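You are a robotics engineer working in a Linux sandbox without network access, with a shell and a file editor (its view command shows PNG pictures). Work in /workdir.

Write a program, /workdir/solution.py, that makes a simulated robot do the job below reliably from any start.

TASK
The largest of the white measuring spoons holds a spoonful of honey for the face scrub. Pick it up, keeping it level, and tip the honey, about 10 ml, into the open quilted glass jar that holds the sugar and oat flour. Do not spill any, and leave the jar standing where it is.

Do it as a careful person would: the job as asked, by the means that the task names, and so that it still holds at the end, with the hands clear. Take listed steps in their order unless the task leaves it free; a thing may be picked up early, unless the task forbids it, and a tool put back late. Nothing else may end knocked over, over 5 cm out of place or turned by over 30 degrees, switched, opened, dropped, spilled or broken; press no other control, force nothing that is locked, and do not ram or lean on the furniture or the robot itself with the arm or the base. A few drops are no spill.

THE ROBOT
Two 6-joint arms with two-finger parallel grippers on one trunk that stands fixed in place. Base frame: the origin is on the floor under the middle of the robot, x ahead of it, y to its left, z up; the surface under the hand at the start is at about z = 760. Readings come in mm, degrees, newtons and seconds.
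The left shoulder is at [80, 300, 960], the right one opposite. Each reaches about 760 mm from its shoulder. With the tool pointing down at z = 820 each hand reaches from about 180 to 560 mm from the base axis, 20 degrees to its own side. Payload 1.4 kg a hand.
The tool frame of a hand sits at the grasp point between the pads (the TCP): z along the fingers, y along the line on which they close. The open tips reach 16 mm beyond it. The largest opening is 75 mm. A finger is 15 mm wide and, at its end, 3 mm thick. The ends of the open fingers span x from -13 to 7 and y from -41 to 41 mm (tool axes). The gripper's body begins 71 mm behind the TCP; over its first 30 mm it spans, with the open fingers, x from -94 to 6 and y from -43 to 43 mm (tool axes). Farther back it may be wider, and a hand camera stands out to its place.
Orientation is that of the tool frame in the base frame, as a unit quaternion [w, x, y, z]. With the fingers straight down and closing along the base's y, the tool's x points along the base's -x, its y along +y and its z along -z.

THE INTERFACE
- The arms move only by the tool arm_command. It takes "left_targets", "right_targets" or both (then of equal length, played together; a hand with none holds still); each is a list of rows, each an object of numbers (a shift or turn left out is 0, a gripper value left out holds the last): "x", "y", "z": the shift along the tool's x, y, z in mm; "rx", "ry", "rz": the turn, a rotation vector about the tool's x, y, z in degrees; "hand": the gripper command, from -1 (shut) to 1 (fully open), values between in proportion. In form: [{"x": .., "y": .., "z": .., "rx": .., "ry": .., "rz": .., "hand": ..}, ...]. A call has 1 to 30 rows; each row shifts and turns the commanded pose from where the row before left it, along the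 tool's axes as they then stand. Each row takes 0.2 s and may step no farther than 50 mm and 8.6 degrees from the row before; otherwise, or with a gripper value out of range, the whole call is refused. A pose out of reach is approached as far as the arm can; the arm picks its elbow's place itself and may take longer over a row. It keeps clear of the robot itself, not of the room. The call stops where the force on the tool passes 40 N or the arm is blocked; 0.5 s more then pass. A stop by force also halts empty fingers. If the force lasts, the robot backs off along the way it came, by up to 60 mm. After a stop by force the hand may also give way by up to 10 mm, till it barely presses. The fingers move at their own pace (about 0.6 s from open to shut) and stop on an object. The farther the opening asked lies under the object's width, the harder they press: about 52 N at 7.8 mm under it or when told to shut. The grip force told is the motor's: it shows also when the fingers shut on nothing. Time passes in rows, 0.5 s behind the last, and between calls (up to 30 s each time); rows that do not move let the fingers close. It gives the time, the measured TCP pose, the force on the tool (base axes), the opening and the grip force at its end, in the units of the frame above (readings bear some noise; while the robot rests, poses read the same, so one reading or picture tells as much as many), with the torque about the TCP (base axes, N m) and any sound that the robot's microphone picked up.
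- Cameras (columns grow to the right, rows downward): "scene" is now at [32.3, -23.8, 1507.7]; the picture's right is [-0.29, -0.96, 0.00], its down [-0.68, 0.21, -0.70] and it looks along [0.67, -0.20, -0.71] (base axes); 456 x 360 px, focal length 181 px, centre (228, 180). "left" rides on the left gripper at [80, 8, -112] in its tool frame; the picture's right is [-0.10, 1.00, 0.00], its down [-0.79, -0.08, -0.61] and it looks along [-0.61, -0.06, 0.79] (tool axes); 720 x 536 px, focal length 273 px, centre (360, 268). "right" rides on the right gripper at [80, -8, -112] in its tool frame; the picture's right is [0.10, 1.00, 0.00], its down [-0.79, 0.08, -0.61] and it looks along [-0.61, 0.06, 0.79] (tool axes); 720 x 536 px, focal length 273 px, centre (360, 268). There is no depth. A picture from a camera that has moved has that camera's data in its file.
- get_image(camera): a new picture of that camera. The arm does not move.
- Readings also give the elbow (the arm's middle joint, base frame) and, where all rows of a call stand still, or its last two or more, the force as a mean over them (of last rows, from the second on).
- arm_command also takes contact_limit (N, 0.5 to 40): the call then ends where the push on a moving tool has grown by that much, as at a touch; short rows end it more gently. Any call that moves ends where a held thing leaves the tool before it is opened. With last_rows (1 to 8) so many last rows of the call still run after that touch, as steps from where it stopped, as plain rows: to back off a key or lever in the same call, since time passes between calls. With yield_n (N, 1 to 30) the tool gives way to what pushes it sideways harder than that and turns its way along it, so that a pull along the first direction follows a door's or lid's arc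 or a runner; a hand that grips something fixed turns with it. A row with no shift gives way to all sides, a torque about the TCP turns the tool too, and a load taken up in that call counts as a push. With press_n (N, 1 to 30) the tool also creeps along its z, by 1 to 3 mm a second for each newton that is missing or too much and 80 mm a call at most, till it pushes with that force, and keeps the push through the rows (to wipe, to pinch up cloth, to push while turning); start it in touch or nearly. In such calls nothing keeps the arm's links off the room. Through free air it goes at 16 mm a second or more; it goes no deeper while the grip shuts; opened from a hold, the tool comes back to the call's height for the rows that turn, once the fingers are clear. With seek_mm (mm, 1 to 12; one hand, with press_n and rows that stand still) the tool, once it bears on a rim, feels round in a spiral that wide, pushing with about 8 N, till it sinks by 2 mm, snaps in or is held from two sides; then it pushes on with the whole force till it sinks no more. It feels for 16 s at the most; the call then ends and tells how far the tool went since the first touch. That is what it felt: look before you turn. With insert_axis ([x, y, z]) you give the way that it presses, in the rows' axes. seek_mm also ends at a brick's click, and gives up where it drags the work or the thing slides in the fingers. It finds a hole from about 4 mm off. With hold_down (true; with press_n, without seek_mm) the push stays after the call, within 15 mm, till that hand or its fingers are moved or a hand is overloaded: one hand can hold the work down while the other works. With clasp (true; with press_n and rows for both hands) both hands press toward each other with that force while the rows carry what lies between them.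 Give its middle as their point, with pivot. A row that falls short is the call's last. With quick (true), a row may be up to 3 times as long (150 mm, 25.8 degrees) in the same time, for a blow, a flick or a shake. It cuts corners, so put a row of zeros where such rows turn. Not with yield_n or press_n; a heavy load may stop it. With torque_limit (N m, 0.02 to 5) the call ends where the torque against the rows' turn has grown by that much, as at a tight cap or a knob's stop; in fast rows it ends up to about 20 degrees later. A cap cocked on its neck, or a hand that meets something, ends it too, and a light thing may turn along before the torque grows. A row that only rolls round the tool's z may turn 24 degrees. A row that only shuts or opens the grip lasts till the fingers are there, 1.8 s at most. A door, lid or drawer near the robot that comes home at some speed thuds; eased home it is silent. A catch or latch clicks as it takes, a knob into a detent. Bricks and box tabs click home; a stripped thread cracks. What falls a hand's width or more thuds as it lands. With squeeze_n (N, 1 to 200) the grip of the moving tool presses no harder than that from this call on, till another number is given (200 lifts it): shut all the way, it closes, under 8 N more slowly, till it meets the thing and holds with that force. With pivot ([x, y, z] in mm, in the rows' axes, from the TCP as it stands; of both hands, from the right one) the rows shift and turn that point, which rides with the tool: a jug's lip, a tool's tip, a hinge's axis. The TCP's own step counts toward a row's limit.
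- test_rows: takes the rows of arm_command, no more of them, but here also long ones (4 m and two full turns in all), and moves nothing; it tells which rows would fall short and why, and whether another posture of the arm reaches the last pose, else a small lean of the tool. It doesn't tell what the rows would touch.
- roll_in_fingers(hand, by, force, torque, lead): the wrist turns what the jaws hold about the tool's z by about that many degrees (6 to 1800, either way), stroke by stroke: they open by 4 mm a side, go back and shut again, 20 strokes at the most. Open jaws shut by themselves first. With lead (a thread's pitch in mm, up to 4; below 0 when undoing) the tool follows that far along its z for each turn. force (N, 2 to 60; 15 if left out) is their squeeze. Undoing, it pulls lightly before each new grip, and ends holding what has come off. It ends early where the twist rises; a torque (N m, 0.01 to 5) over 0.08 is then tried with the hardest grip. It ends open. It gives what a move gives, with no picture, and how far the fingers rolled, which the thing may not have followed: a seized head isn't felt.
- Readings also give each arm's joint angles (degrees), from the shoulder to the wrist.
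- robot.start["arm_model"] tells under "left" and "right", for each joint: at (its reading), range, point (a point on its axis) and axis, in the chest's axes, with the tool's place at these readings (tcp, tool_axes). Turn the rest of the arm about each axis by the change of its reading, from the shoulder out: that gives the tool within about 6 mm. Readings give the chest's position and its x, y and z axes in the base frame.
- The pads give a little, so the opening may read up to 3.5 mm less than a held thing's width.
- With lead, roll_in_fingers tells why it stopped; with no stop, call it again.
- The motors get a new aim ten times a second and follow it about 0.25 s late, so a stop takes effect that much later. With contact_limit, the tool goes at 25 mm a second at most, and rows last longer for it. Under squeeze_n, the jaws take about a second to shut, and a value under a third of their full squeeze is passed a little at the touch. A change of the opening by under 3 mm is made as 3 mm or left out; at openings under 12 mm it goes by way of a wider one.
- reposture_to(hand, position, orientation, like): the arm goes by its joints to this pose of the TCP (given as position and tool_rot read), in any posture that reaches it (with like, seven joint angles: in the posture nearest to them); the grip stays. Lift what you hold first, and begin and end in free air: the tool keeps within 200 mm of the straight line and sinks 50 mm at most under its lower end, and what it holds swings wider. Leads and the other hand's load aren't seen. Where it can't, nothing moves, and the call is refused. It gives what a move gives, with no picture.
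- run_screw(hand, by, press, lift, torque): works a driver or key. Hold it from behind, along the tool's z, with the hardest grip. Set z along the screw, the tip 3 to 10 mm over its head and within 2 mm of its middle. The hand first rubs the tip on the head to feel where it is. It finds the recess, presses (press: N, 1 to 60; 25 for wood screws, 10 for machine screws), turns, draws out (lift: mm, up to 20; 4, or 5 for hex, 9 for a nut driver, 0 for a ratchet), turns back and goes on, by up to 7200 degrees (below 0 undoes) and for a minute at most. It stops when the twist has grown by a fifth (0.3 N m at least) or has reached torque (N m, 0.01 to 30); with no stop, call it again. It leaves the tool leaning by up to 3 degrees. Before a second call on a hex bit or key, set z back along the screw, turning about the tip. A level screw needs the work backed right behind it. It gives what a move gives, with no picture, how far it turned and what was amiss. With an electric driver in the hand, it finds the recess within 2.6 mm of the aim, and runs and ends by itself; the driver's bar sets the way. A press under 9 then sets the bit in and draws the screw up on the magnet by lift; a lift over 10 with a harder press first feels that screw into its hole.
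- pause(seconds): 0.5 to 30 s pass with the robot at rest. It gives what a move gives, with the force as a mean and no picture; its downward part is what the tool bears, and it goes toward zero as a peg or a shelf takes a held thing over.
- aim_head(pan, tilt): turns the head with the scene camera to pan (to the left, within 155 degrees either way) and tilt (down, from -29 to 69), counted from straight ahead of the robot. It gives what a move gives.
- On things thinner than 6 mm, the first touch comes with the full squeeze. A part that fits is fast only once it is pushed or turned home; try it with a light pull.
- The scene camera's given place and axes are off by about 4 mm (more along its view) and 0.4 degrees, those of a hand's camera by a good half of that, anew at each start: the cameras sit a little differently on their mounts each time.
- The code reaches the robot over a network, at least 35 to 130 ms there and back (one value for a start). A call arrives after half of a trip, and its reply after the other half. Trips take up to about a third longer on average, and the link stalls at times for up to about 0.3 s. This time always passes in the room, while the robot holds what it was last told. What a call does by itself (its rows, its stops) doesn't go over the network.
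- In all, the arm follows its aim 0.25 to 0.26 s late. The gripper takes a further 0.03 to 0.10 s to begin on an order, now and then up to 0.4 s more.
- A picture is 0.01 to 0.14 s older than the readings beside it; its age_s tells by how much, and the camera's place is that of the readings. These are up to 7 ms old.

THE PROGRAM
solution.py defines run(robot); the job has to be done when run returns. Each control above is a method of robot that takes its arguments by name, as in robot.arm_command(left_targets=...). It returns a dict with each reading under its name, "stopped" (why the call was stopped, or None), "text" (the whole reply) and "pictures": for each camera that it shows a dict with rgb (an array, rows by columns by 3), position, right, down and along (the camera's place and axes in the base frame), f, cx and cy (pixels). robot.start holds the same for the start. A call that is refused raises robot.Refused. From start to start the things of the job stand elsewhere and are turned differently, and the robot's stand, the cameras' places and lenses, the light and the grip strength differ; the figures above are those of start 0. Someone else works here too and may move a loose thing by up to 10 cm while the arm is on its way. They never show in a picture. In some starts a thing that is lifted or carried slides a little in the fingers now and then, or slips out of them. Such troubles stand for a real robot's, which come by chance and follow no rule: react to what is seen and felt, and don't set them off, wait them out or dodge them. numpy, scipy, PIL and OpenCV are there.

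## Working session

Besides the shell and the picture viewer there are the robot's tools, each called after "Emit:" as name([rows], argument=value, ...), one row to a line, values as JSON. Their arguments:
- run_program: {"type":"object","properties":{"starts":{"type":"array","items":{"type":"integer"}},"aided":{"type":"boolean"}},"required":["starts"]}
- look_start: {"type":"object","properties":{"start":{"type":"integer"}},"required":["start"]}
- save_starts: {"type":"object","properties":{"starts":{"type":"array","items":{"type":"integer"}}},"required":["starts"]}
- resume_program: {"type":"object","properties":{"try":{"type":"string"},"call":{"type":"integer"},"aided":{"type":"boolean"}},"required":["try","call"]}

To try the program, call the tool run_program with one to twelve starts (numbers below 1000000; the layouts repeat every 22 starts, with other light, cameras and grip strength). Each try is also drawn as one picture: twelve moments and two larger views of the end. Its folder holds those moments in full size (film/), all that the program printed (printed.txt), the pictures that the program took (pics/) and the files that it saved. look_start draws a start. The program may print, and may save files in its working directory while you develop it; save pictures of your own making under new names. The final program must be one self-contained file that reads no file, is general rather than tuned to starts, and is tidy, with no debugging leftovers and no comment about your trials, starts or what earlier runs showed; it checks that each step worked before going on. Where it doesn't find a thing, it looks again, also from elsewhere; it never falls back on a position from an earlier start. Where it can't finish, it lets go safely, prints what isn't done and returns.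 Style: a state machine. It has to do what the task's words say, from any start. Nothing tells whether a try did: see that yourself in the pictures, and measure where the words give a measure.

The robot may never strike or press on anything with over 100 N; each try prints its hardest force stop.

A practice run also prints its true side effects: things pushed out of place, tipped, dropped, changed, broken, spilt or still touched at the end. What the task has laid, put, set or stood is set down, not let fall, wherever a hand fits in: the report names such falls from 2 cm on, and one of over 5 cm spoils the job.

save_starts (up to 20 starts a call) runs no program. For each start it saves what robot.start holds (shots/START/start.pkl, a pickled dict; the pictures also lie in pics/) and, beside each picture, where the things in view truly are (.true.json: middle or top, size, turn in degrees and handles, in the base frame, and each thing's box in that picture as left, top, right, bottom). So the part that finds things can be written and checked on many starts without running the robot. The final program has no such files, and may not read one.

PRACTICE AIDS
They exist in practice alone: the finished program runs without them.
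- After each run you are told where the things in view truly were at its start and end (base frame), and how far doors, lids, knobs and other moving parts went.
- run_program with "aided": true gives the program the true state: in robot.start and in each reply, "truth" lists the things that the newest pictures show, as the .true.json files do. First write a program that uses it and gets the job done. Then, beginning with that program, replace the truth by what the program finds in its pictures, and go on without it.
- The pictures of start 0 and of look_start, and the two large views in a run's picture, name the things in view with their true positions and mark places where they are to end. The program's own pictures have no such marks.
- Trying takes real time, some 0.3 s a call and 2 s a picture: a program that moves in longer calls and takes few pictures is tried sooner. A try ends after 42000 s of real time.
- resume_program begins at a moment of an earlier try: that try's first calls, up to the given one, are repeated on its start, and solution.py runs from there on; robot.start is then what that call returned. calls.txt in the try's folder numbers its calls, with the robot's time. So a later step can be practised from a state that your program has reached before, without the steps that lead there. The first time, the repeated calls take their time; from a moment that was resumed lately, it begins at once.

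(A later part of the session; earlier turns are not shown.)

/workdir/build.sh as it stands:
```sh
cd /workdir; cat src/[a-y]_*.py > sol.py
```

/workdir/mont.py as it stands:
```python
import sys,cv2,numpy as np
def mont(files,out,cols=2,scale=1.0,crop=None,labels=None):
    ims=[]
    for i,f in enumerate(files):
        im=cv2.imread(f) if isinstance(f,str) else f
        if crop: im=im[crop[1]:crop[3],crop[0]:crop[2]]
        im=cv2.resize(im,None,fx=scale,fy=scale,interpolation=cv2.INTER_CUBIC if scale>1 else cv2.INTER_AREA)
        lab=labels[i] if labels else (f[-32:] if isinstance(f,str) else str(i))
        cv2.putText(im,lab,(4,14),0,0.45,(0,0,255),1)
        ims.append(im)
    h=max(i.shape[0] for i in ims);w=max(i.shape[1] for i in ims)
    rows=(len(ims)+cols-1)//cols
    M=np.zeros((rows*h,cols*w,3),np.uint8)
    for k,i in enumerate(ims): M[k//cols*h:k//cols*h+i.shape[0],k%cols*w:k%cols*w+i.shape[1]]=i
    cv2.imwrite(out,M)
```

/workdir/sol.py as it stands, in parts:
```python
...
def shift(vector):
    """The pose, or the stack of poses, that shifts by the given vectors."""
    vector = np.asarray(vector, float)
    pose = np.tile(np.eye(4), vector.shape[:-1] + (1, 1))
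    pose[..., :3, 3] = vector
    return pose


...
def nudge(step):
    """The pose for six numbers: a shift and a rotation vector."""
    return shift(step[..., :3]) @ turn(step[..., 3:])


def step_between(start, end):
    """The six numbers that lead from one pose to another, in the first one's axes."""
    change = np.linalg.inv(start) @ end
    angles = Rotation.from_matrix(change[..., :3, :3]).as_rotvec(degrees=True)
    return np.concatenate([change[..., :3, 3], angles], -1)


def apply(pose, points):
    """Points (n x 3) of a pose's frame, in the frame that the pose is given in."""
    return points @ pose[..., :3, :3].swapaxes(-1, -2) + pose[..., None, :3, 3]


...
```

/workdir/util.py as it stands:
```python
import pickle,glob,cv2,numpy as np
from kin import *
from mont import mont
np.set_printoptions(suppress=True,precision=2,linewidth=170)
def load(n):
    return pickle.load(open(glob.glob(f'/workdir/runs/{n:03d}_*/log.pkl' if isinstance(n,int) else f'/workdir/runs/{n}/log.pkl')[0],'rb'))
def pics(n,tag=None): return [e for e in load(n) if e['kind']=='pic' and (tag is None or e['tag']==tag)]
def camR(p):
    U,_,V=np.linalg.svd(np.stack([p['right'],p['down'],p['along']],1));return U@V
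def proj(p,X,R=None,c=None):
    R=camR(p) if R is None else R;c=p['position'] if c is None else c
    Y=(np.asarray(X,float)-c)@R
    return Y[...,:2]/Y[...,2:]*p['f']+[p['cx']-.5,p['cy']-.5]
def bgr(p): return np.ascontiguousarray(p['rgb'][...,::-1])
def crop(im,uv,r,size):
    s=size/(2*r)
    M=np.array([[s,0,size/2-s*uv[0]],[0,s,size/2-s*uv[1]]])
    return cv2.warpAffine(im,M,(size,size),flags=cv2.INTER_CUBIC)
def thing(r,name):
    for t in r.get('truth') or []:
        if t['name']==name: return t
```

Emit:
run_program(starts=[0,1,2,3,4,5,6,7,8,9,10,11], aided=true)

```text
start 0: the program ran to its end; ended at 34 s after 14 calls; force stops 0; side effects: none; picture: runs/008_start0/film.png
truly, at the start (base frame, mm): large measuring spoon middle [451.0, -85.0, 769.0], turned -10.0 degrees; quilted glass jar middle [561.0, 1.0, 811.0], turned -90.0 degrees; vanilla cap middle [510.0, 295.0, 858.0], turned -78.0 degrees; vanilla extract bottle middle [510.0, 295.0, 811.0], turned -78.0 degrees; mixing spatula middle [520.0, -225.0, 762.0], turned -12.0 degrees; small measuring spoon middle [541.0, -349.0, 765.0], turned -2.0 degrees; medium measuring spoon middle [559.0, -300.0, 766.0], turned 7.0 degrees; metal screw band middle [535.0, 199.0, 768.0], turned -60.0 degrees; flat metal lid middle [535.0, 198.0, 761.0], turned -76.0 degrees; lavender oil bottle middle [585.0, 365.0, 800.0], turned -80.0 degrees; honey bottle middle [566.0, 91.0, 788.0], turned -66.0 degrees; gift jar lid middle [505.0, 550.0, 811.0], turned -90.0 degrees; kitchen scale middle [525.0, -525.0, 769.0], turned -90.0 degrees; small gift jar middle [505.0, 550.0, 788.0], turned -90.0 degrees; kitchen scale tare button middle [439.0, -580.0, 779.0], slid to -0.0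 (shut 0.0, open 2.0); brown sugar tub lid middle [735.0, 385.0, 832.0], turned -76.0 degrees
truly, at the end (base frame, mm): large measuring spoon middle [451.0, -85.0, 769.0], turned -10.0 degrees; quilted glass jar middle [561.0, 1.0, 811.0], turned -90.0 degrees; vanilla cap middle [510.0, 295.0, 858.0], turned -78.0 degrees; vanilla extract bottle middle [510.0, 295.0, 811.0], turned -78.0 degrees; metal screw band middle [535.0, 199.0, 768.0], turned -60.0 degrees; lid middle [550.0, 435.0, 834.0], turned -105.0 degrees; flat metal lid middle [535.0, 198.0, 761.0], turned -76.0 degrees; lavender oil bottle middle [585.0, 365.0, 800.0], turned -80.0 degrees; tea tree oil bottle middle [550.0, 435.0, 800.0], turned -105.0 degrees; mixing spatula middle [520.0, -225.0, 762.0], turned -12.0 degrees; honey bottle middle [566.0, 91.0, 788.0], turned -66.0 degrees; gift jar lid middle [505.0, 550.0, 811.0], turned -90.0 degrees; small gift jar middle [505.0, 550.0, 788.0], turned -90.0 degrees; medium measuring spoon middle [559.0, -300.0, 766.0], turned 7.0 degrees; honey cap middle [643.0, 125.0, 788.0], turned -66.0 degrees; honey flip lid middle [655.0, 130.0, 789.0], turned to 0.0 degrees (shut 0.0, open 165.0)
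truly, parts that move: kitchen scale tare button slides from 0 (shut) to 2 (open) mm: -0 at the start, -0 to -0 on the way, -0 at the end; honey flip lid turns from 0 (shut) to 165 (open) degrees: 0 at the start, 0 to 0 on the way, 0 at the end
2.0 1.5 2.9 1.5 2.6 2.7

start 1: the program ran to its end; ended at 29 s after 13 calls; force stops 0; side effects: none; picture: runs/008_start1/film.png
truly, at the start (base frame, mm): large measuring spoon middle [675.0, -145.0, 769.0], turned -133.0 degrees; quilted glass jar middle [561.0, -49.0, 811.0], turned -90.0 degrees; vanilla cap middle [510.0, 245.0, 858.0], turned -78.0 degrees; vanilla extract bottle middle [510.0, 245.0, 811.0], turned -78.0 degrees; mixing spatula middle [520.0, -275.0, 762.0], turned -12.0 degrees; lid middle [550.0, 385.0, 834.0], turned -105.0 degrees; lid middle [585.0, 315.0, 834.0], turned -80.0 degrees; tea tree oil bottle middle [550.0, 385.0, 800.0], turned -105.0 degrees; lavender oil bottle middle [585.0, 315.0, 800.0], turned -80.0 degrees; medium measuring spoon middle [559.0, -350.0, 766.0], turned 7.0 degrees; small measuring spoon middle [541.0, -399.0, 765.0], turned -2.0 degrees; gift jar lid middle [505.0, 500.0, 811.0], turned -90.0 degrees; metal screw band middle [535.0, 149.0, 768.0], turned -60.0 degrees; flat metal lid middle [535.0, 148.0, 761.0], turned -76.0 degrees; small gift jar middle [505.0, 500.0, 788.0], turned -90.0 degrees; kitchen scale middle [525.0, -575.0, 769.0], turned -90.0 degrees
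truly, at the end (base frame, mm): large measuring spoon middle [675.0, -145.0, 769.0], turned -133.0 degrees; quilted glass jar middle [561.0, -49.0, 811.0], turned -90.0 degrees; vanilla cap middle [510.0, 245.0, 858.0], turned -78.0 degrees; vanilla extract bottle middle [510.0, 245.0, 811.0], turned -78.0 degrees; lid middle [550.0, 385.0, 834.0], turned -105.0 degrees; honey bottle middle [566.0, 41.0, 788.0], turned -66.0 degrees; lid middle [585.0, 315.0, 834.0], turned -80.0 degrees; tea tree oil bottle middle [550.0, 385.0, 800.0], turned -105.0 degrees; lavender oil bottle middle [585.0, 315.0, 800.0], turned -80.0 degrees; honey cap middle [643.0, 75.0, 788.0], turned -66.0 degrees; honey flip lid middle [655.0, 80.0, 789.0], turned to 0.0 degrees (shut 0.0, open 165.0); metal screw band middle [535.0, 149.0, 768.0], turned -60.0 degrees; gift jar lid middle [505.0, 500.0, 811.0], turned -90.0 degrees; flat metal lid middle [535.0, 148.0, 761.0], turned -76.0 degrees; small gift jar middle [505.0, 500.0, 788.0], turned -90.0 degrees; ramekin middle [765.0, -330.0, 783.0], turned -90.0 degrees
truly, parts that move: honey flip lid turns from 0 (shut) to 165 (open) degrees: 0 at the start, 0 to 0 on the way, 0 at the end
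1.0 0.7 5.1 1.5 4.6 1.8

start 2: the program ran to its end; ended at 34 s after 14 calls; force stops 0; side effects: none; picture: runs/008_start2/film.png
truly, at the start (base frame, mm): large measuring spoon middle [537.0, -147.0, 769.0], turned 3.0 degrees; quilted glass jar middle [561.0, -49.0, 811.0], turned -90.0 degrees; vanilla cap middle [510.0, 245.0, 858.0], turned -78.0 degrees; vanilla extract bottle middle [510.0, 245.0, 811.0], turned -78.0 degrees; mixing spatula middle [520.0, -275.0, 762.0], turned -12.0 degrees; lid middle [550.0, 385.0, 834.0], turned -105.0 degrees; tea tree oil bottle middle [550.0, 385.0, 800.0], turned -105.0 degrees; lavender oil bottle middle [585.0, 315.0, 800.0], turned -80.0 degrees; medium measuring spoon middle [559.0, -350.0, 766.0], turned 7.0 degrees; small measuring spoon middle [541.0, -399.0, 765.0], turned -2.0 degrees; gift jar lid middle [505.0, 500.0, 811.0], turned -90.0 degrees; metal screw band middle [535.0, 149.0, 768.0], turned -60.0 degrees; flat metal lid middle [535.0, 148.0, 761.0], turned -76.0 degrees; small gift jar middle [505.0, 500.0, 788.0], turned -90.0 degrees; kitchen scale middle [525.0, -575.0, 769.0], turned -90.0 degrees; honey bottle middle [566.0, 41.0, 788.0], turned -66.0 degrees
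truly, at the end (base frame, mm): large measuring spoon middle [537.0, -147.0, 769.0], turned 3.0 degrees; quilted glass jar middle [561.0, -49.0, 811.0], turned -90.0 degrees; vanilla cap middle [510.0, 245.0, 858.0], turned -78.0 degrees; vanilla extract bottle middle [510.0, 245.0, 811.0], turned -78.0 degrees; lid middle [550.0, 385.0, 834.0], turned -105.0 degrees; lid middle [585.0, 315.0, 834.0], turned -80.0 degrees; tea tree oil bottle middle [550.0, 385.0, 800.0], turned -105.0 degrees; mixing spatula middle [520.0, -275.0, 762.0], turned -12.0 degrees; lavender oil bottle middle [585.0, 315.0, 800.0], turned -80.0 degrees; honey bottle middle [566.0, 41.0, 788.0], turned -66.0 degrees; gift jar lid middle [505.0, 500.0, 811.0], turned -90.0 degrees; metal screw band middle [535.0, 149.0, 768.0], turned -60.0 degrees; flat metal lid middle [535.0, 148.0, 761.0], turned -76.0 degrees; small gift jar middle [505.0, 500.0, 788.0], turned -90.0 degrees; medium measuring spoon middle [559.0, -350.0, 766.0], turned 7.0 degrees; honey cap middle [643.0, 75.0, 788.0], turned -66.0 degrees
truly, parts that move: honey flip lid turns from 0 (shut) to 165 (open) degrees: 0 at the start, 0 to 0 on the way, 0 at the end
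2.1 0.9 3.4 1.5 4.9 3.3

start 3: the program ran to its end; ended at 31 s after 14 calls; force stops 0; side effects: none; picture: runs/008_start3/film.png
truly, at the start (base frame, mm): large measuring spoon middle [635.0, -71.0, 769.0], turned -155.0 degrees; quilted glass jar middle [511.0, 1.0, 811.0], turned -90.0 degrees; vanilla cap middle [460.0, 295.0, 858.0], turned -78.0 degrees; vanilla extract bottle middle [460.0, 295.0, 811.0], turned -78.0 degrees; lid middle [535.0, 365.0, 834.0], turned -80.0 degrees; small measuring spoon middle [491.0, -349.0, 765.0], turned -2.0 degrees; mixing spatula middle [470.0, -225.0, 762.0], turned -12.0 degrees; medium measuring spoon middle [509.0, -300.0, 766.0], turned 7.0 degrees; lid middle [500.0, 435.0, 834.0], turned -105.0 degrees; lavender oil bottle middle [535.0, 365.0, 800.0], turned -80.0 degrees; metal screw band middle [485.0, 199.0, 768.0], turned -60.0 degrees; flat metal lid middle [485.0, 198.0, 761.0], turned -76.0 degrees; tea tree oil bottle middle [500.0, 435.0, 800.0], turned -105.0 degrees; honey bottle middle [516.0, 91.0, 788.0], turned -66.0 degrees; kitchen scale middle [475.0, -525.0, 769.0], turned -90.0 degrees; gift jar lid middle [455.0, 550.0, 811.0], turned -90.0 degrees
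truly, at the end (base frame, mm): large measuring spoon middle [635.0, -71.0, 769.0], turned -155.0 degrees; quilted glass jar middle [511.0, 1.0, 811.0], turned -90.0 degrees; vanilla cap middle [460.0, 295.0, 858.0], turned -78.0 degrees; vanilla extract bottle middle [460.0, 295.0, 811.0], turned -78.0 degrees; lid middle [535.0, 365.0, 834.0], turned -80.0 degrees; lid middle [500.0, 435.0, 834.0], turned -105.0 degrees; lavender oil bottle middle [535.0, 365.0, 800.0], turned -80.0 degrees; metal screw band middle [485.0, 199.0, 768.0], turned -60.0 degrees; flat metal lid middle [485.0, 198.0, 761.0], turned -76.0 degrees; honey bottle middle [516.0, 91.0, 788.0], turned -66.0 degrees; tea tree oil bottle middle [500.0, 435.0, 800.0], turned -105.0 degrees; honey cap middle [593.0, 125.0, 788.0], turned -66.0 degrees; honey flip lid middle [605.0, 130.0, 789.0], turned to 0.0 degrees (shut 0.0, open 165.0); gift jar lid middle [455.0, 550.0, 811.0], turned -90.0 degrees; small gift jar middle [455.0, 550.0, 788.0], turned -90.0 degrees; ramekin middle [715.0, -280.0, 783.0], turned -90.0 degrees
truly, parts that move: honey flip lid turns from 0 (shut) to 165 (open) degrees: 0 at the start, 0 to 0 on the way, 0 at the end
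0.5 0.7 2.0 2.1 1.8 6.0

start 4: the program ran to its end; ended at 41 s after 15 calls; force stops 0; side effects: none; picture: runs/008_start4/film.png
truly, at the start (base frame, mm): large measuring spoon middle [690.0, -70.0, 769.0], turned 126.0 degrees; quilted glass jar middle [513.0, -85.0, 811.0], turned 168.0 degrees; vanilla cap middle [510.0, 345.0, 858.0], turned -78.0 degrees; vanilla extract bottle middle [510.0, 345.0, 811.0], turned -78.0 degrees; metal screw band middle [535.0, 249.0, 768.0], turned -60.0 degrees; small measuring spoon middle [541.0, -299.0, 765.0], turned -2.0 degrees; flat metal lid middle [535.0, 248.0, 761.0], turned -76.0 degrees; medium measuring spoon middle [559.0, -250.0, 766.0], turned 7.0 degrees; mixing spatula middle [520.0, -175.0, 762.0], turned -12.0 degrees; kitchen scale middle [525.0, -475.0, 769.0], turned -90.0 degrees; honey bottle middle [566.0, 141.0, 788.0], turned -66.0 degrees; lid middle [550.0, 485.0, 834.0], turned -105.0 degrees; kitchen scale tare button middle [439.0, -530.0, 779.0], slid to -0.0 (shut 0.0, open 2.0); tea tree oil bottle middle [550.0, 485.0, 800.0], turned -105.0 degrees; honey cap middle [643.0, 175.0, 788.0], turned -66.0 degrees; honey flip lid middle [655.0, 180.0, 789.0], turned to 0.0 degrees (shut 0.0, open 165.0)
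truly, at the end (base frame, mm): large measuring spoon middle [690.0, -70.0, 769.0], turned 126.0 degrees; quilted glass jar middle [513.0, -85.0, 811.0], turned 168.0 degrees; vanilla cap middle [510.0, 345.0, 858.0], turned -78.0 degrees; vanilla extract bottle middle [510.0, 345.0, 811.0], turned -78.0 degrees; mixing spatula middle [520.0, -175.0, 762.0], turned -12.0 degrees; metal screw band middle [535.0, 249.0, 768.0], turned -60.0 degrees; medium measuring spoon middle [559.0, -250.0, 766.0], turned 7.0 degrees; flat metal lid middle [535.0, 248.0, 761.0], turned -76.0 degrees; ramekin middle [765.0, -230.0, 783.0], turned -90.0 degrees; small measuring spoon middle [541.0, -299.0, 765.0], turned -2.0 degrees; honey bottle middle [566.0, 141.0, 788.0], turned -66.0 degrees; lid middle [550.0, 485.0, 834.0], turned -105.0 degrees; tea tree oil bottle middle [550.0, 485.0, 800.0], turned -105.0 degrees; honey cap middle [643.0, 175.0, 788.0], turned -66.0 degrees; dip dish middle [885.0, -220.0, 775.0], turned -90.0 degrees; honey flip lid middle [655.0, 180.0, 789.0], turned to 0.0 degrees (shut 0.0, open 165.0)
truly, parts that move: kitchen scale tare button slides from 0 (shut) to 2 (open) mm: -0 at the start, -0 to -0 on the way, -0 at the end; honey flip lid turns from 0 (shut) to 165 (open) degrees: 0 at the start, 0 to 0 on the way, 0 at the end
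2.7 2.0 4.3 1.3 2.1 6.0

start 5: the program ran to its end; ended at 35 s after 14 calls; force stops 0; side effects: none; picture: runs/008_start5/film.png
truly, at the start (base frame, mm): large measuring spoon middle [655.0, -138.0, 769.0], turned 99.0 degrees; quilted glass jar middle [455.0, -138.0, 811.0], turned 62.0 degrees; vanilla cap middle [510.0, 245.0, 858.0], turned -78.0 degrees; vanilla extract bottle middle [510.0, 245.0, 811.0], turned -78.0 degrees; mixing spatula middle [520.0, -275.0, 762.0], turned -12.0 degrees; lid middle [585.0, 315.0, 834.0], turned -80.0 degrees; tea tree oil bottle middle [550.0, 385.0, 800.0], turned -105.0 degrees; lavender oil bottle middle [585.0, 315.0, 800.0], turned -80.0 degrees; medium measuring spoon middle [559.0, -350.0, 766.0], turned 7.0 degrees; small measuring spoon middle [541.0, -399.0, 765.0], turned -2.0 degrees; metal screw band middle [535.0, 149.0, 768.0], turned -60.0 degrees; flat metal lid middle [535.0, 148.0, 761.0], turned -76.0 degrees; gift jar lid middle [505.0, 500.0, 811.0], turned -90.0 degrees; small gift jar middle [505.0, 500.0, 788.0], turned -90.0 degrees; honey bottle middle [566.0, 41.0, 788.0], turned -66.0 degrees; kitchen scale middle [525.0, -575.0, 769.0], turned -90.0 degrees
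truly, at the end (base frame, mm): large measuring spoon middle [655.0, -138.0, 769.0], turned 99.0 degrees; quilted glass jar middle [455.0, -138.0, 811.0], turned 62.0 degrees; vanilla cap middle [510.0, 245.0, 858.0], turned -78.0 degrees; vanilla extract bottle middle [510.0, 245.0, 811.0], turned -78.0 degrees; honey bottle middle [566.0, 41.0, 788.0], turned -66.0 degrees; lid middle [585.0, 315.0, 834.0], turned -80.0 degrees; tea tree oil bottle middle [550.0, 385.0, 800.0], turned -105.0 degrees; lavender oil bottle middle [585.0, 315.0, 800.0], turned -80.0 degrees; honey cap middle [643.0, 75.0, 788.0], turned -66.0 degrees; metal screw band middle [535.0, 149.0, 768.0], turned -60.0 degrees; honey flip lid middle [655.0, 80.0, 789.0], turned to 0.0 degrees (shut 0.0, open 165.0); gift jar lid middle [505.0, 500.0, 811.0], turned -90.0 degrees; flat metal lid middle [535.0, 148.0, 761.0], turned -76.0 degrees; small gift jar middle [505.0, 500.0, 788.0], turned -90.0 degrees; ramekin middle [765.0, -330.0, 783.0], turned -90.0 degrees; brown sugar tub lid middle [735.0, 335.0, 832.0], turned -76.0 degrees
truly, parts that move: honey flip lid turns from 0 (shut) to 165 (open) degrees: 0 at the start, 0 to 0 on the way, 0 at the end
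1.2 1.7 6.1 5.6 5.2 3.6

start 6: the program ran to its end; ended at 40 s after 15 calls; force stops 0; side effects: none; picture: runs/008_start6/film.png
truly, at the start (base frame, mm): large measuring spoon middle [647.0, -7.0, 769.0], turned 137.0 degrees; quilted glass jar middle [511.0, 51.0, 811.0], turned -90.0 degrees; vanilla cap middle [460.0, 345.0, 858.0], turned -78.0 degrees; vanilla extract bottle middle [460.0, 345.0, 811.0], turned -78.0 degrees; small measuring spoon middle [491.0, -299.0, 765.0], turned -2.0 degrees; metal screw band middle [485.0, 249.0, 768.0], turned -60.0 degrees; flat metal lid middle [485.0, 248.0, 761.0], turned -76.0 degrees; medium measuring spoon middle [509.0, -250.0, 766.0], turned 7.0 degrees; mixing spatula middle [470.0, -175.0, 762.0], turned -12.0 degrees; lid middle [500.0, 485.0, 834.0], turned -105.0 degrees; honey bottle middle [516.0, 141.0, 788.0], turned -66.0 degrees; kitchen scale middle [475.0, -475.0, 769.0], turned -90.0 degrees; tea tree oil bottle middle [500.0, 485.0, 800.0], turned -105.0 degrees; kitchen scale tare button middle [389.0, -530.0, 779.0], slid to -0.0 (shut 0.0, open 2.0); gift jar lid middle [455.0, 600.0, 811.0], turned -90.0 degrees; brown sugar tub lid middle [685.0, 435.0, 832.0], turned -76.0 degrees
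truly, at the end (base frame, mm): large measuring spoon middle [647.0, -7.0, 769.0], turned 137.0 degrees; quilted glass jar middle [511.0, 51.0, 811.0], turned -90.0 degrees; vanilla cap middle [460.0, 345.0, 858.0], turned -78.0 degrees; vanilla extract bottle middle [460.0, 345.0, 811.0], turned -78.0 degrees; metal screw band middle [485.0, 249.0, 768.0], turned -60.0 degrees; flat metal lid middle [485.0, 248.0, 761.0], turned -76.0 degrees; lid middle [500.0, 485.0, 834.0], turned -105.0 degrees; honey bottle middle [516.0, 141.0, 788.0], turned -66.0 degrees; mixing spatula middle [470.0, -175.0, 762.0], turned -12.0 degrees; ramekin middle [715.0, -230.0, 783.0], turned -90.0 degrees; tea tree oil bottle middle [500.0, 485.0, 800.0], turned -105.0 degrees; medium measuring spoon middle [509.0, -250.0, 766.0], turned 7.0 degrees; small measuring spoon middle [491.0, -299.0, 765.0], turned -2.0 degrees; dip dish middle [835.0, -220.0, 775.0], turned -90.0 degrees; gift jar lid middle [455.0, 600.0, 811.0], turned -90.0 degrees; brown sugar tub lid middle [685.0, 435.0, 832.0], turned -76.0 degrees
truly, parts that move: kitchen scale tare button slides from 0 (shut) to 2 (open) mm: -0 at the start, -0 to -0 on the way, -0 at the end; honey flip lid turns from 0 (shut) to 165 (open) degrees: 0 at the start, 0 to 0 on the way, 0 at the end
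1.4 1.0 3.5 1.7 5.4 3.1

start 7: the program ran to its end; ended at 34 s after 14 calls; force stops 0; side effects: none; picture: runs/008_start7/film.png
truly, at the start (base frame, mm): large measuring spoon middle [531.0, -122.0, 769.0], turned -39.0 degrees; quilted glass jar middle [561.0, 1.0, 811.0], turned -90.0 degrees; vanilla cap middle [510.0, 295.0, 858.0], turned -78.0 degrees; vanilla extract bottle middle [510.0, 295.0, 811.0], turned -78.0 degrees; mixing spatula middle [520.0, -225.0, 762.0], turned -12.0 degrees; small measuring spoon middle [541.0, -349.0, 765.0], turned -2.0 degrees; medium measuring spoon middle [559.0, -300.0, 766.0], turned 7.0 degrees; metal screw band middle [535.0, 199.0, 768.0], turned -60.0 degrees; flat metal lid middle [535.0, 198.0, 761.0], turned -76.0 degrees; lavender oil bottle middle [585.0, 365.0, 800.0], turned -80.0 degrees; kitchen scale middle [525.0, -525.0, 769.0], turned -90.0 degrees; gift jar lid middle [505.0, 550.0, 811.0], turned -90.0 degrees; honey bottle middle [566.0, 91.0, 788.0], turned -66.0 degrees; small gift jar middle [505.0, 550.0, 788.0], turned -90.0 degrees; kitchen scale tare button middle [439.0, -580.0, 779.0], slid to -0.0 (shut 0.0, open 2.0); honey cap middle [643.0, 125.0, 788.0], turned -66.0 degrees
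truly, at the end (base frame, mm): large measuring spoon middle [531.0, -122.0, 769.0], turned -39.0 degrees; quilted glass jar middle [561.0, 1.0, 811.0], turned -90.0 degrees; vanilla cap middle [510.0, 295.0, 858.0], turned -78.0 degrees; vanilla extract bottle middle [510.0, 295.0, 811.0], turned -78.0 degrees; mixing spatula middle [520.0, -225.0, 762.0], turned -12.0 degrees; lid middle [585.0, 365.0, 834.0], turned -80.0 degrees; metal screw band middle [535.0, 199.0, 768.0], turned -60.0 degrees; lid middle [550.0, 435.0, 834.0], turned -105.0 degrees; flat metal lid middle [535.0, 198.0, 761.0], turned -76.0 degrees; lavender oil bottle middle [585.0, 365.0, 800.0], turned -80.0 degrees; tea tree oil bottle middle [550.0, 435.0, 800.0], turned -105.0 degrees; medium measuring spoon middle [559.0, -300.0, 766.0], turned 7.0 degrees; honey bottle middle [566.0, 91.0, 788.0], turned -66.0 degrees; small measuring spoon middle [541.0, -349.0, 765.0], turned -2.0 degrees; gift jar lid middle [505.0, 550.0, 811.0], turned -90.0 degrees; small gift jar middle [505.0, 550.0, 788.0], turned -90.0 degrees
truly, parts that move: kitchen scale tare button slides from 0 (shut) to 2 (open) mm: -0 at the start, -0 to -0 on the way, -0 at the end; honey flip lid turns from 0 (shut) to 165 (open) degrees: 0 at the start, 0 to 0 on the way, 0 at the end
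2.2 0.5 4.9 1.0 1.9 0.9

start 8: the program ran to its end; ended at 31 s after 14 calls; force stops 0; side effects: none; picture: runs/008_start8/film.png
truly, at the start (base frame, mm): large measuring spoon middle [653.0, -70.0, 769.0], turned -148.0 degrees; quilted glass jar middle [611.0, 51.0, 811.0], turned -90.0 degrees; vanilla extract bottle middle [560.0, 345.0, 811.0], turned -78.0 degrees; metal screw band middle [585.0, 249.0, 768.0], turned -60.0 degrees; small measuring spoon middle [591.0, -299.0, 765.0], turned -2.0 degrees; flat metal lid middle [585.0, 248.0, 761.0], turned -76.0 degrees; mixing spatula middle [570.0, -175.0, 762.0], turned -12.0 degrees; medium measuring spoon middle [609.0, -250.0, 766.0], turned 7.0 degrees; kitchen scale tare button middle [489.0, -530.0, 779.0], slid to -0.0 (shut 0.0, open 2.0); kitchen scale middle [575.0, -475.0, 769.0], turned -90.0 degrees; honey bottle middle [616.0, 141.0, 788.0], turned -66.0 degrees; tea tree oil bottle middle [600.0, 485.0, 800.0], turned -105.0 degrees; honey cap middle [693.0, 175.0, 788.0], turned -66.0 degrees; honey flip lid middle [705.0, 180.0, 789.0], turned to 0.0 degrees (shut 0.0, open 165.0); gift jar lid middle [555.0, 600.0, 811.0], turned -90.0 degrees; small gift jar middle [555.0, 600.0, 788.0], turned -90.0 degrees
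truly, at the end (base frame, mm): large measuring spoon middle [653.0, -70.0, 769.0], turned -148.0 degrees; quilted glass jar middle [611.0, 51.0, 811.0], turned -90.0 degrees; mixing spatula middle [570.0, -175.0, 762.0], turned -12.0 degrees; vanilla extract bottle middle [560.0, 345.0, 811.0], turned -78.0 degrees; honey bottle middle [616.0, 141.0, 788.0], turned -66.0 degrees; metal screw band middle [585.0, 249.0, 768.0], turned -60.0 degrees; flat metal lid middle [585.0, 248.0, 761.0], turned -76.0 degrees; medium measuring spoon middle [609.0, -250.0, 766.0], turned 7.0 degrees; honey cap middle [693.0, 175.0, 788.0], turned -66.0 degrees; honey flip lid middle [705.0, 180.0, 789.0], turned to 0.0 degrees (shut 0.0, open 165.0); tea tree oil bottle middle [600.0, 485.0, 800.0], turned -105.0 degrees; ramekin middle [815.0, -230.0, 783.0], turned -90.0 degrees; gift jar lid middle [555.0, 600.0, 811.0], turned -90.0 degrees; small gift jar middle [555.0, 600.0, 788.0], turned -90.0 degrees; dip dish middle [935.0, -220.0, 775.0], turned -90.0 degrees; brown sugar tub middle [785.0, 435.0, 798.0], turned -76.0 degrees
truly, parts that move: kitchen scale tare button slides from 0 (shut) to 2 (open) mm: -0 at the start, -0 to -0 on the way, -0 at the end; honey flip lid turns from 0 (shut) to 165 (open) degrees: 0 at the start, 0 to 0 on the way, 0 at the end
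1.5 0.2 4.4 3.8 2.0 2.2

start 9: the program ran to its end; ended at 34 s after 14 calls; force stops 0; side effects: none; picture: runs/008_start9/film.png
truly, at the start (base frame, mm): large measuring spoon middle [498.0, -93.0, 769.0], turned -6.0 degrees; quilted glass jar middle [665.0, -70.0, 811.0], turned -1.0 degrees; vanilla cap middle [560.0, 295.0, 858.0], turned -78.0 degrees; vanilla extract bottle middle [560.0, 295.0, 811.0], turned -78.0 degrees; mixing spatula middle [570.0, -225.0, 762.0], turned -12.0 degrees; small measuring spoon middle [591.0, -349.0, 765.0], turned -2.0 degrees; metal screw band middle [585.0, 199.0, 768.0], turned -60.0 degrees; medium measuring spoon middle [609.0, -300.0, 766.0], turned 7.0 degrees; flat metal lid middle [585.0, 198.0, 761.0], turned -76.0 degrees; lavender oil bottle middle [635.0, 365.0, 800.0], turned -80.0 degrees; gift jar lid middle [555.0, 550.0, 811.0], turned -90.0 degrees; kitchen scale middle [575.0, -525.0, 769.0], turned -90.0 degrees; small gift jar middle [555.0, 550.0, 788.0], turned -90.0 degrees; kitchen scale tare button middle [489.0, -580.0, 779.0], slid to -0.0 (shut 0.0, open 2.0); honey bottle middle [616.0, 91.0, 788.0], turned -66.0 degrees; honey cap middle [693.0, 125.0, 788.0], turned -66.0 degrees
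truly, at the end (base frame, mm): large measuring spoon middle [498.0, -93.0, 769.0], turned -6.0 degrees; quilted glass jar middle [665.0, -70.0, 811.0], turned -1.0 degrees; vanilla cap middle [560.0, 295.0, 858.0], turned -78.0 degrees; vanilla extract bottle middle [560.0, 295.0, 811.0], turned -78.0 degrees; mixing spatula middle [570.0, -225.0, 762.0], turned -12.0 degrees; metal screw band middle [585.0, 199.0, 768.0], turned -60.0 degrees; flat metal lid middle [585.0, 198.0, 761.0], turned -76.0 degrees; lid middle [600.0, 435.0, 834.0], turned -105.0 degrees; lid middle [635.0, 365.0, 834.0], turned -80.0 degrees; honey bottle middle [616.0, 91.0, 788.0], turned -66.0 degrees; tea tree oil bottle middle [600.0, 435.0, 800.0], turned -105.0 degrees; lavender oil bottle middle [635.0, 365.0, 800.0], turned -80.0 degrees; medium measuring spoon middle [609.0, -300.0, 766.0], turned 7.0 degrees; gift jar lid middle [555.0, 550.0, 811.0], turned -90.0 degrees; small gift jar middle [555.0, 550.0, 788.0], turned -90.0 degrees; small measuring spoon middle [591.0, -349.0, 765.0], turned -2.0 degrees
truly, parts that move: kitchen scale tare button slides from 0 (shut) to 2 (open) mm: -0 at the start, -0 to -0 on the way, -0 at the end; honey flip lid turns from 0 (shut) to 165 (open) degrees: 0 at the start, 0 to 0 on the way, 0 at the end
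1.8 1.3 1.9 0.6 2.7 1.6

start 10: the program ran to its end; ended at 31 s after 14 calls; force stops 0; side effects: none; picture: runs/008_start10/film.png
truly, at the start (base frame, mm): large measuring spoon middle [670.0, -202.0, 769.0], turned -144.0 degrees; quilted glass jar middle [511.0, -49.0, 811.0], turned -90.0 degrees; vanilla cap middle [460.0, 245.0, 858.0], turned -78.0 degrees; vanilla extract bottle middle [460.0, 245.0, 811.0], turned -78.0 degrees; mixing spatula middle [470.0, -275.0, 762.0], turned -12.0 degrees; lid middle [535.0, 315.0, 834.0], turned -80.0 degrees; tea tree oil bottle middle [500.0, 385.0, 800.0], turned -105.0 degrees; lavender oil bottle middle [535.0, 315.0, 800.0], turned -80.0 degrees; medium measuring spoon middle [509.0, -350.0, 766.0], turned 7.0 degrees; small measuring spoon middle [491.0, -399.0, 765.0], turned -2.0 degrees; metal screw band middle [485.0, 149.0, 768.0], turned -60.0 degrees; flat metal lid middle [485.0, 148.0, 761.0], turned -76.0 degrees; gift jar lid middle [455.0, 500.0, 811.0], turned -90.0 degrees; small gift jar middle [455.0, 500.0, 788.0], turned -90.0 degrees; brown sugar tub lid middle [685.0, 335.0, 832.0], turned -76.0 degrees; honey bottle middle [516.0, 41.0, 788.0], turned -66.0 degrees
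truly, at the end (base frame, mm): large measuring spoon middle [670.0, -202.0, 769.0], turned -144.0 degrees; quilted glass jar middle [511.0, -49.0, 811.0], turned -90.0 degrees; vanilla cap middle [460.0, 245.0, 858.0], turned -78.0 degrees; vanilla extract bottle middle [460.0, 245.0, 811.0], turned -78.0 degrees; lid middle [500.0, 385.0, 834.0], turned -105.0 degrees; lid middle [535.0, 315.0, 834.0], turned -80.0 degrees; tea tree oil bottle middle [500.0, 385.0, 800.0], turned -105.0 degrees; lavender oil bottle middle [535.0, 315.0, 800.0], turned -80.0 degrees; metal screw band middle [485.0, 149.0, 768.0], turned -60.0 degrees; flat metal lid middle [485.0, 148.0, 761.0], turned -76.0 degrees; gift jar lid middle [455.0, 500.0, 811.0], turned -90.0 degrees; mixing spatula middle [470.0, -275.0, 762.0], turned -12.0 degrees; ramekin middle [715.0, -330.0, 783.0], turned -90.0 degrees; small gift jar middle [455.0, 500.0, 788.0], turned -90.0 degrees; honey bottle middle [516.0, 41.0, 788.0], turned -66.0 degrees; honey cap middle [593.0, 75.0, 788.0], turned -66.0 degrees
truly, parts that move: honey flip lid turns from 0 (shut) to 165 (open) degrees: 0 at the start, 0 to 0 on the way, 0 at the end
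2.3 1.3 3.4 1.9 3.8 4.4

start 11: the program ran to its end; ended at 32 s after 14 calls; force stops 0; side effects: none; picture: runs/008_start11/film.png
truly, at the start (base frame, mm): large measuring spoon middle [657.0, -156.0, 769.0], turned -87.0 degrees; quilted glass jar middle [561.0, -49.0, 811.0], turned -90.0 degrees; vanilla cap middle [510.0, 245.0, 858.0], turned -78.0 degrees; vanilla extract bottle middle [510.0, 245.0, 811.0], turned -78.0 degrees; mixing spatula middle [520.0, -275.0, 762.0], turned -12.0 degrees; tea tree oil bottle middle [550.0, 385.0, 800.0], turned -105.0 degrees; lavender oil bottle middle [585.0, 315.0, 800.0], turned -80.0 degrees; medium measuring spoon middle [559.0, -350.0, 766.0], turned 7.0 degrees; metal screw band middle [535.0, 149.0, 768.0], turned -60.0 degrees; gift jar lid middle [505.0, 500.0, 811.0], turned -90.0 degrees; flat metal lid middle [535.0, 148.0, 761.0], turned -76.0 degrees; small gift jar middle [505.0, 500.0, 788.0], turned -90.0 degrees; honey bottle middle [566.0, 41.0, 788.0], turned -66.0 degrees; kitchen scale middle [525.0, -575.0, 769.0], turned -90.0 degrees; brown sugar tub lid middle [735.0, 335.0, 832.0], turned -76.0 degrees; eucalyptus oil bottle middle [465.0, 625.0, 800.0], turned -70.0 degrees
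truly, at the end (base frame, mm): large measuring spoon middle [657.0, -156.0, 769.0], turned -87.0 degrees; quilted glass jar middle [561.0, -49.0, 811.0], turned -90.0 degrees; vanilla cap middle [510.0, 245.0, 858.0], turned -78.0 degrees; vanilla extract bottle middle [510.0, 245.0, 811.0], turned -78.0 degrees; lid middle [550.0, 385.0, 834.0], turned -105.0 degrees; tea tree oil bottle middle [550.0, 385.0, 800.0], turned -105.0 degrees; honey bottle middle [566.0, 41.0, 788.0], turned -66.0 degrees; lavender oil bottle middle [585.0, 315.0, 800.0], turned -80.0 degrees; metal screw band middle [535.0, 149.0, 768.0], turned -60.0 degrees; gift jar lid middle [505.0, 500.0, 811.0], turned -90.0 degrees; flat metal lid middle [535.0, 148.0, 761.0], turned -76.0 degrees; honey cap middle [643.0, 75.0, 788.0], turned -66.0 degrees; honey flip lid middle [655.0, 80.0, 789.0], turned to 0.0 degrees (shut 0.0, open 165.0); small gift jar middle [505.0, 500.0, 788.0], turned -90.0 degrees; ramekin middle [765.0, -330.0, 783.0], turned -90.0 degrees; brown sugar tub lid middle [735.0, 335.0, 832.0], turned -76.0 degrees
truly, parts that move: honey flip lid turns from 0 (shut) to 165 (open) degrees: 0 at the start, 0 to 0 on the way, 0 at the end
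1.0 1.7 2.6 2.4 1.6 2.7
```

```bash
cd /workdir && cat > t2.py <<'EOF'
from util import *
for nm,tag,out in (('quilted glass jar','jar','a'),('large measuring spoon','spoon','b')):
    ims=[]
    for s in range(12):
        e=pics('008_start%d'%s,tag)[0];p=e['pic']
        uv=proj(p,np.array(thing(e,nm)['centre'])+[0,0,15*(tag=='jar')])
        ims.append(crop(bgr(p),uv,90,360))
    mont(ims,f'v/{out}.png',4)
EOF
python3 t2.py
```

```text
(no output)
```

View /workdir/v/a.png

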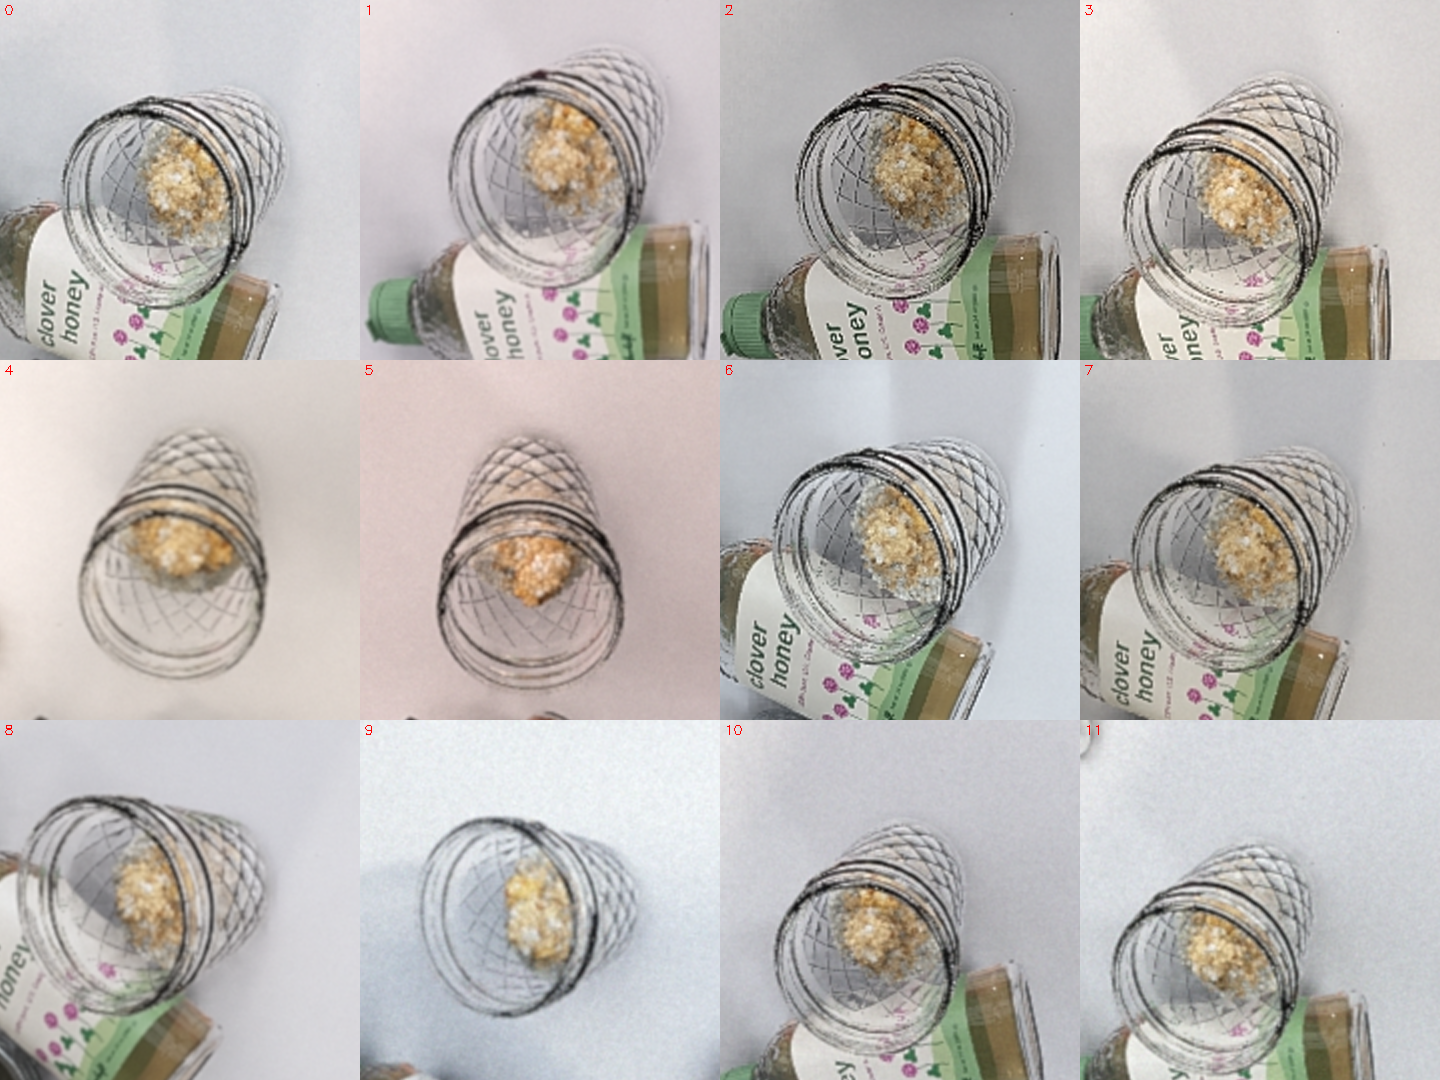

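View /workdir/v/b.png

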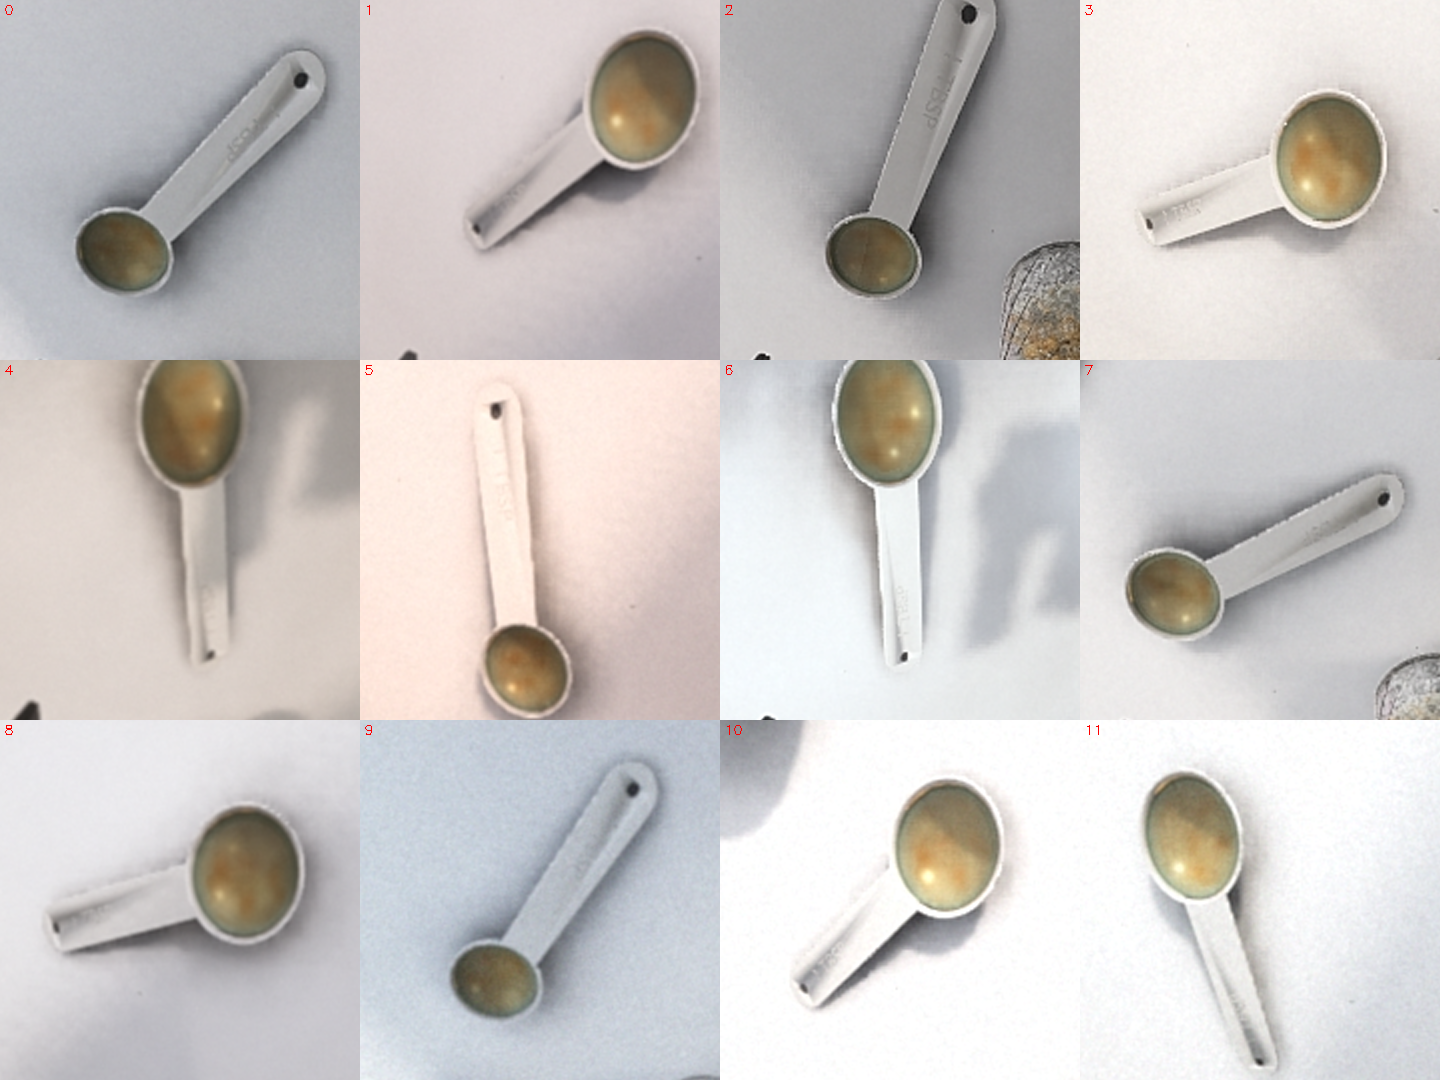

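```bash
cd /workdir && sh build.sh && cat > t2.py <<'EOF'
from util import pickle,cv2,np,camR,mont,pics,bgr,crop
from sol import *
G=[];Ms=[]
for s in range(22):
    d=pickle.load(open(f'shots/{s}/start.pkl','rb'));p=d['pictures']['right']
    C=shift(p['position']);C[:3,:3]=camR(p)
    T=shift(d['right_position']);q=d['right_tool_rot'];T[:3,:3]=Rotation.from_quat(np.roll(q,-1)).as_matrix()
    Ms.append(step_between(T,C));g=p['rgb'].mean(-1);G.append(g/np.median(g[:200]))
    print(p['f'],end=' ')
M=nudge(np.mean(Ms,0));print(np.mean(Ms,0),np.std(Ms,0))
g=np.median(G,0)
im=cv2.cvtColor((np.clip(g,0,1)**.7*255).astype(np.uint8),cv2.COLOR_GRAY2BGR)
S=5;im=cv2.resize(im[210:350,200:520],None,fx=S,fy=S,interpolation=cv2.INTER_CUBIC)
def pr(P): Yc=apply(np.linalg.inv(M),P);return Yc[:,:2]/Yc[:,2:]*272.7+[359.5,267.5]
L=np.array([[-30,0,-12],[-5,0,16],[4,0,16],[4,3,16],[5,9,-12]])
for sg in (1,-1):
    uv=pr((L+[0,37.45,0])*[1,sg,1]);cv2.polylines(im,[((uv+.5-[200,210])*S).round().astype(np.int32)],False,(0,0,255))
cv2.imwrite('v/a.png',im)
EOF
python3 t2.py
```

```text
272.7 272.7 272.7 272.7 272.7 272.7 272.7 272.7 272.7 272.7 272.7 272.7 272.7 272.7 272.7 272.7 272.7 272.7 272.7 272.7 272.7 272.7 [  79.31   -7.87 -111.94  -30.57  -27.69   81.11] [1.11 0.98 0.14 0.08 0.07 0.06]
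```

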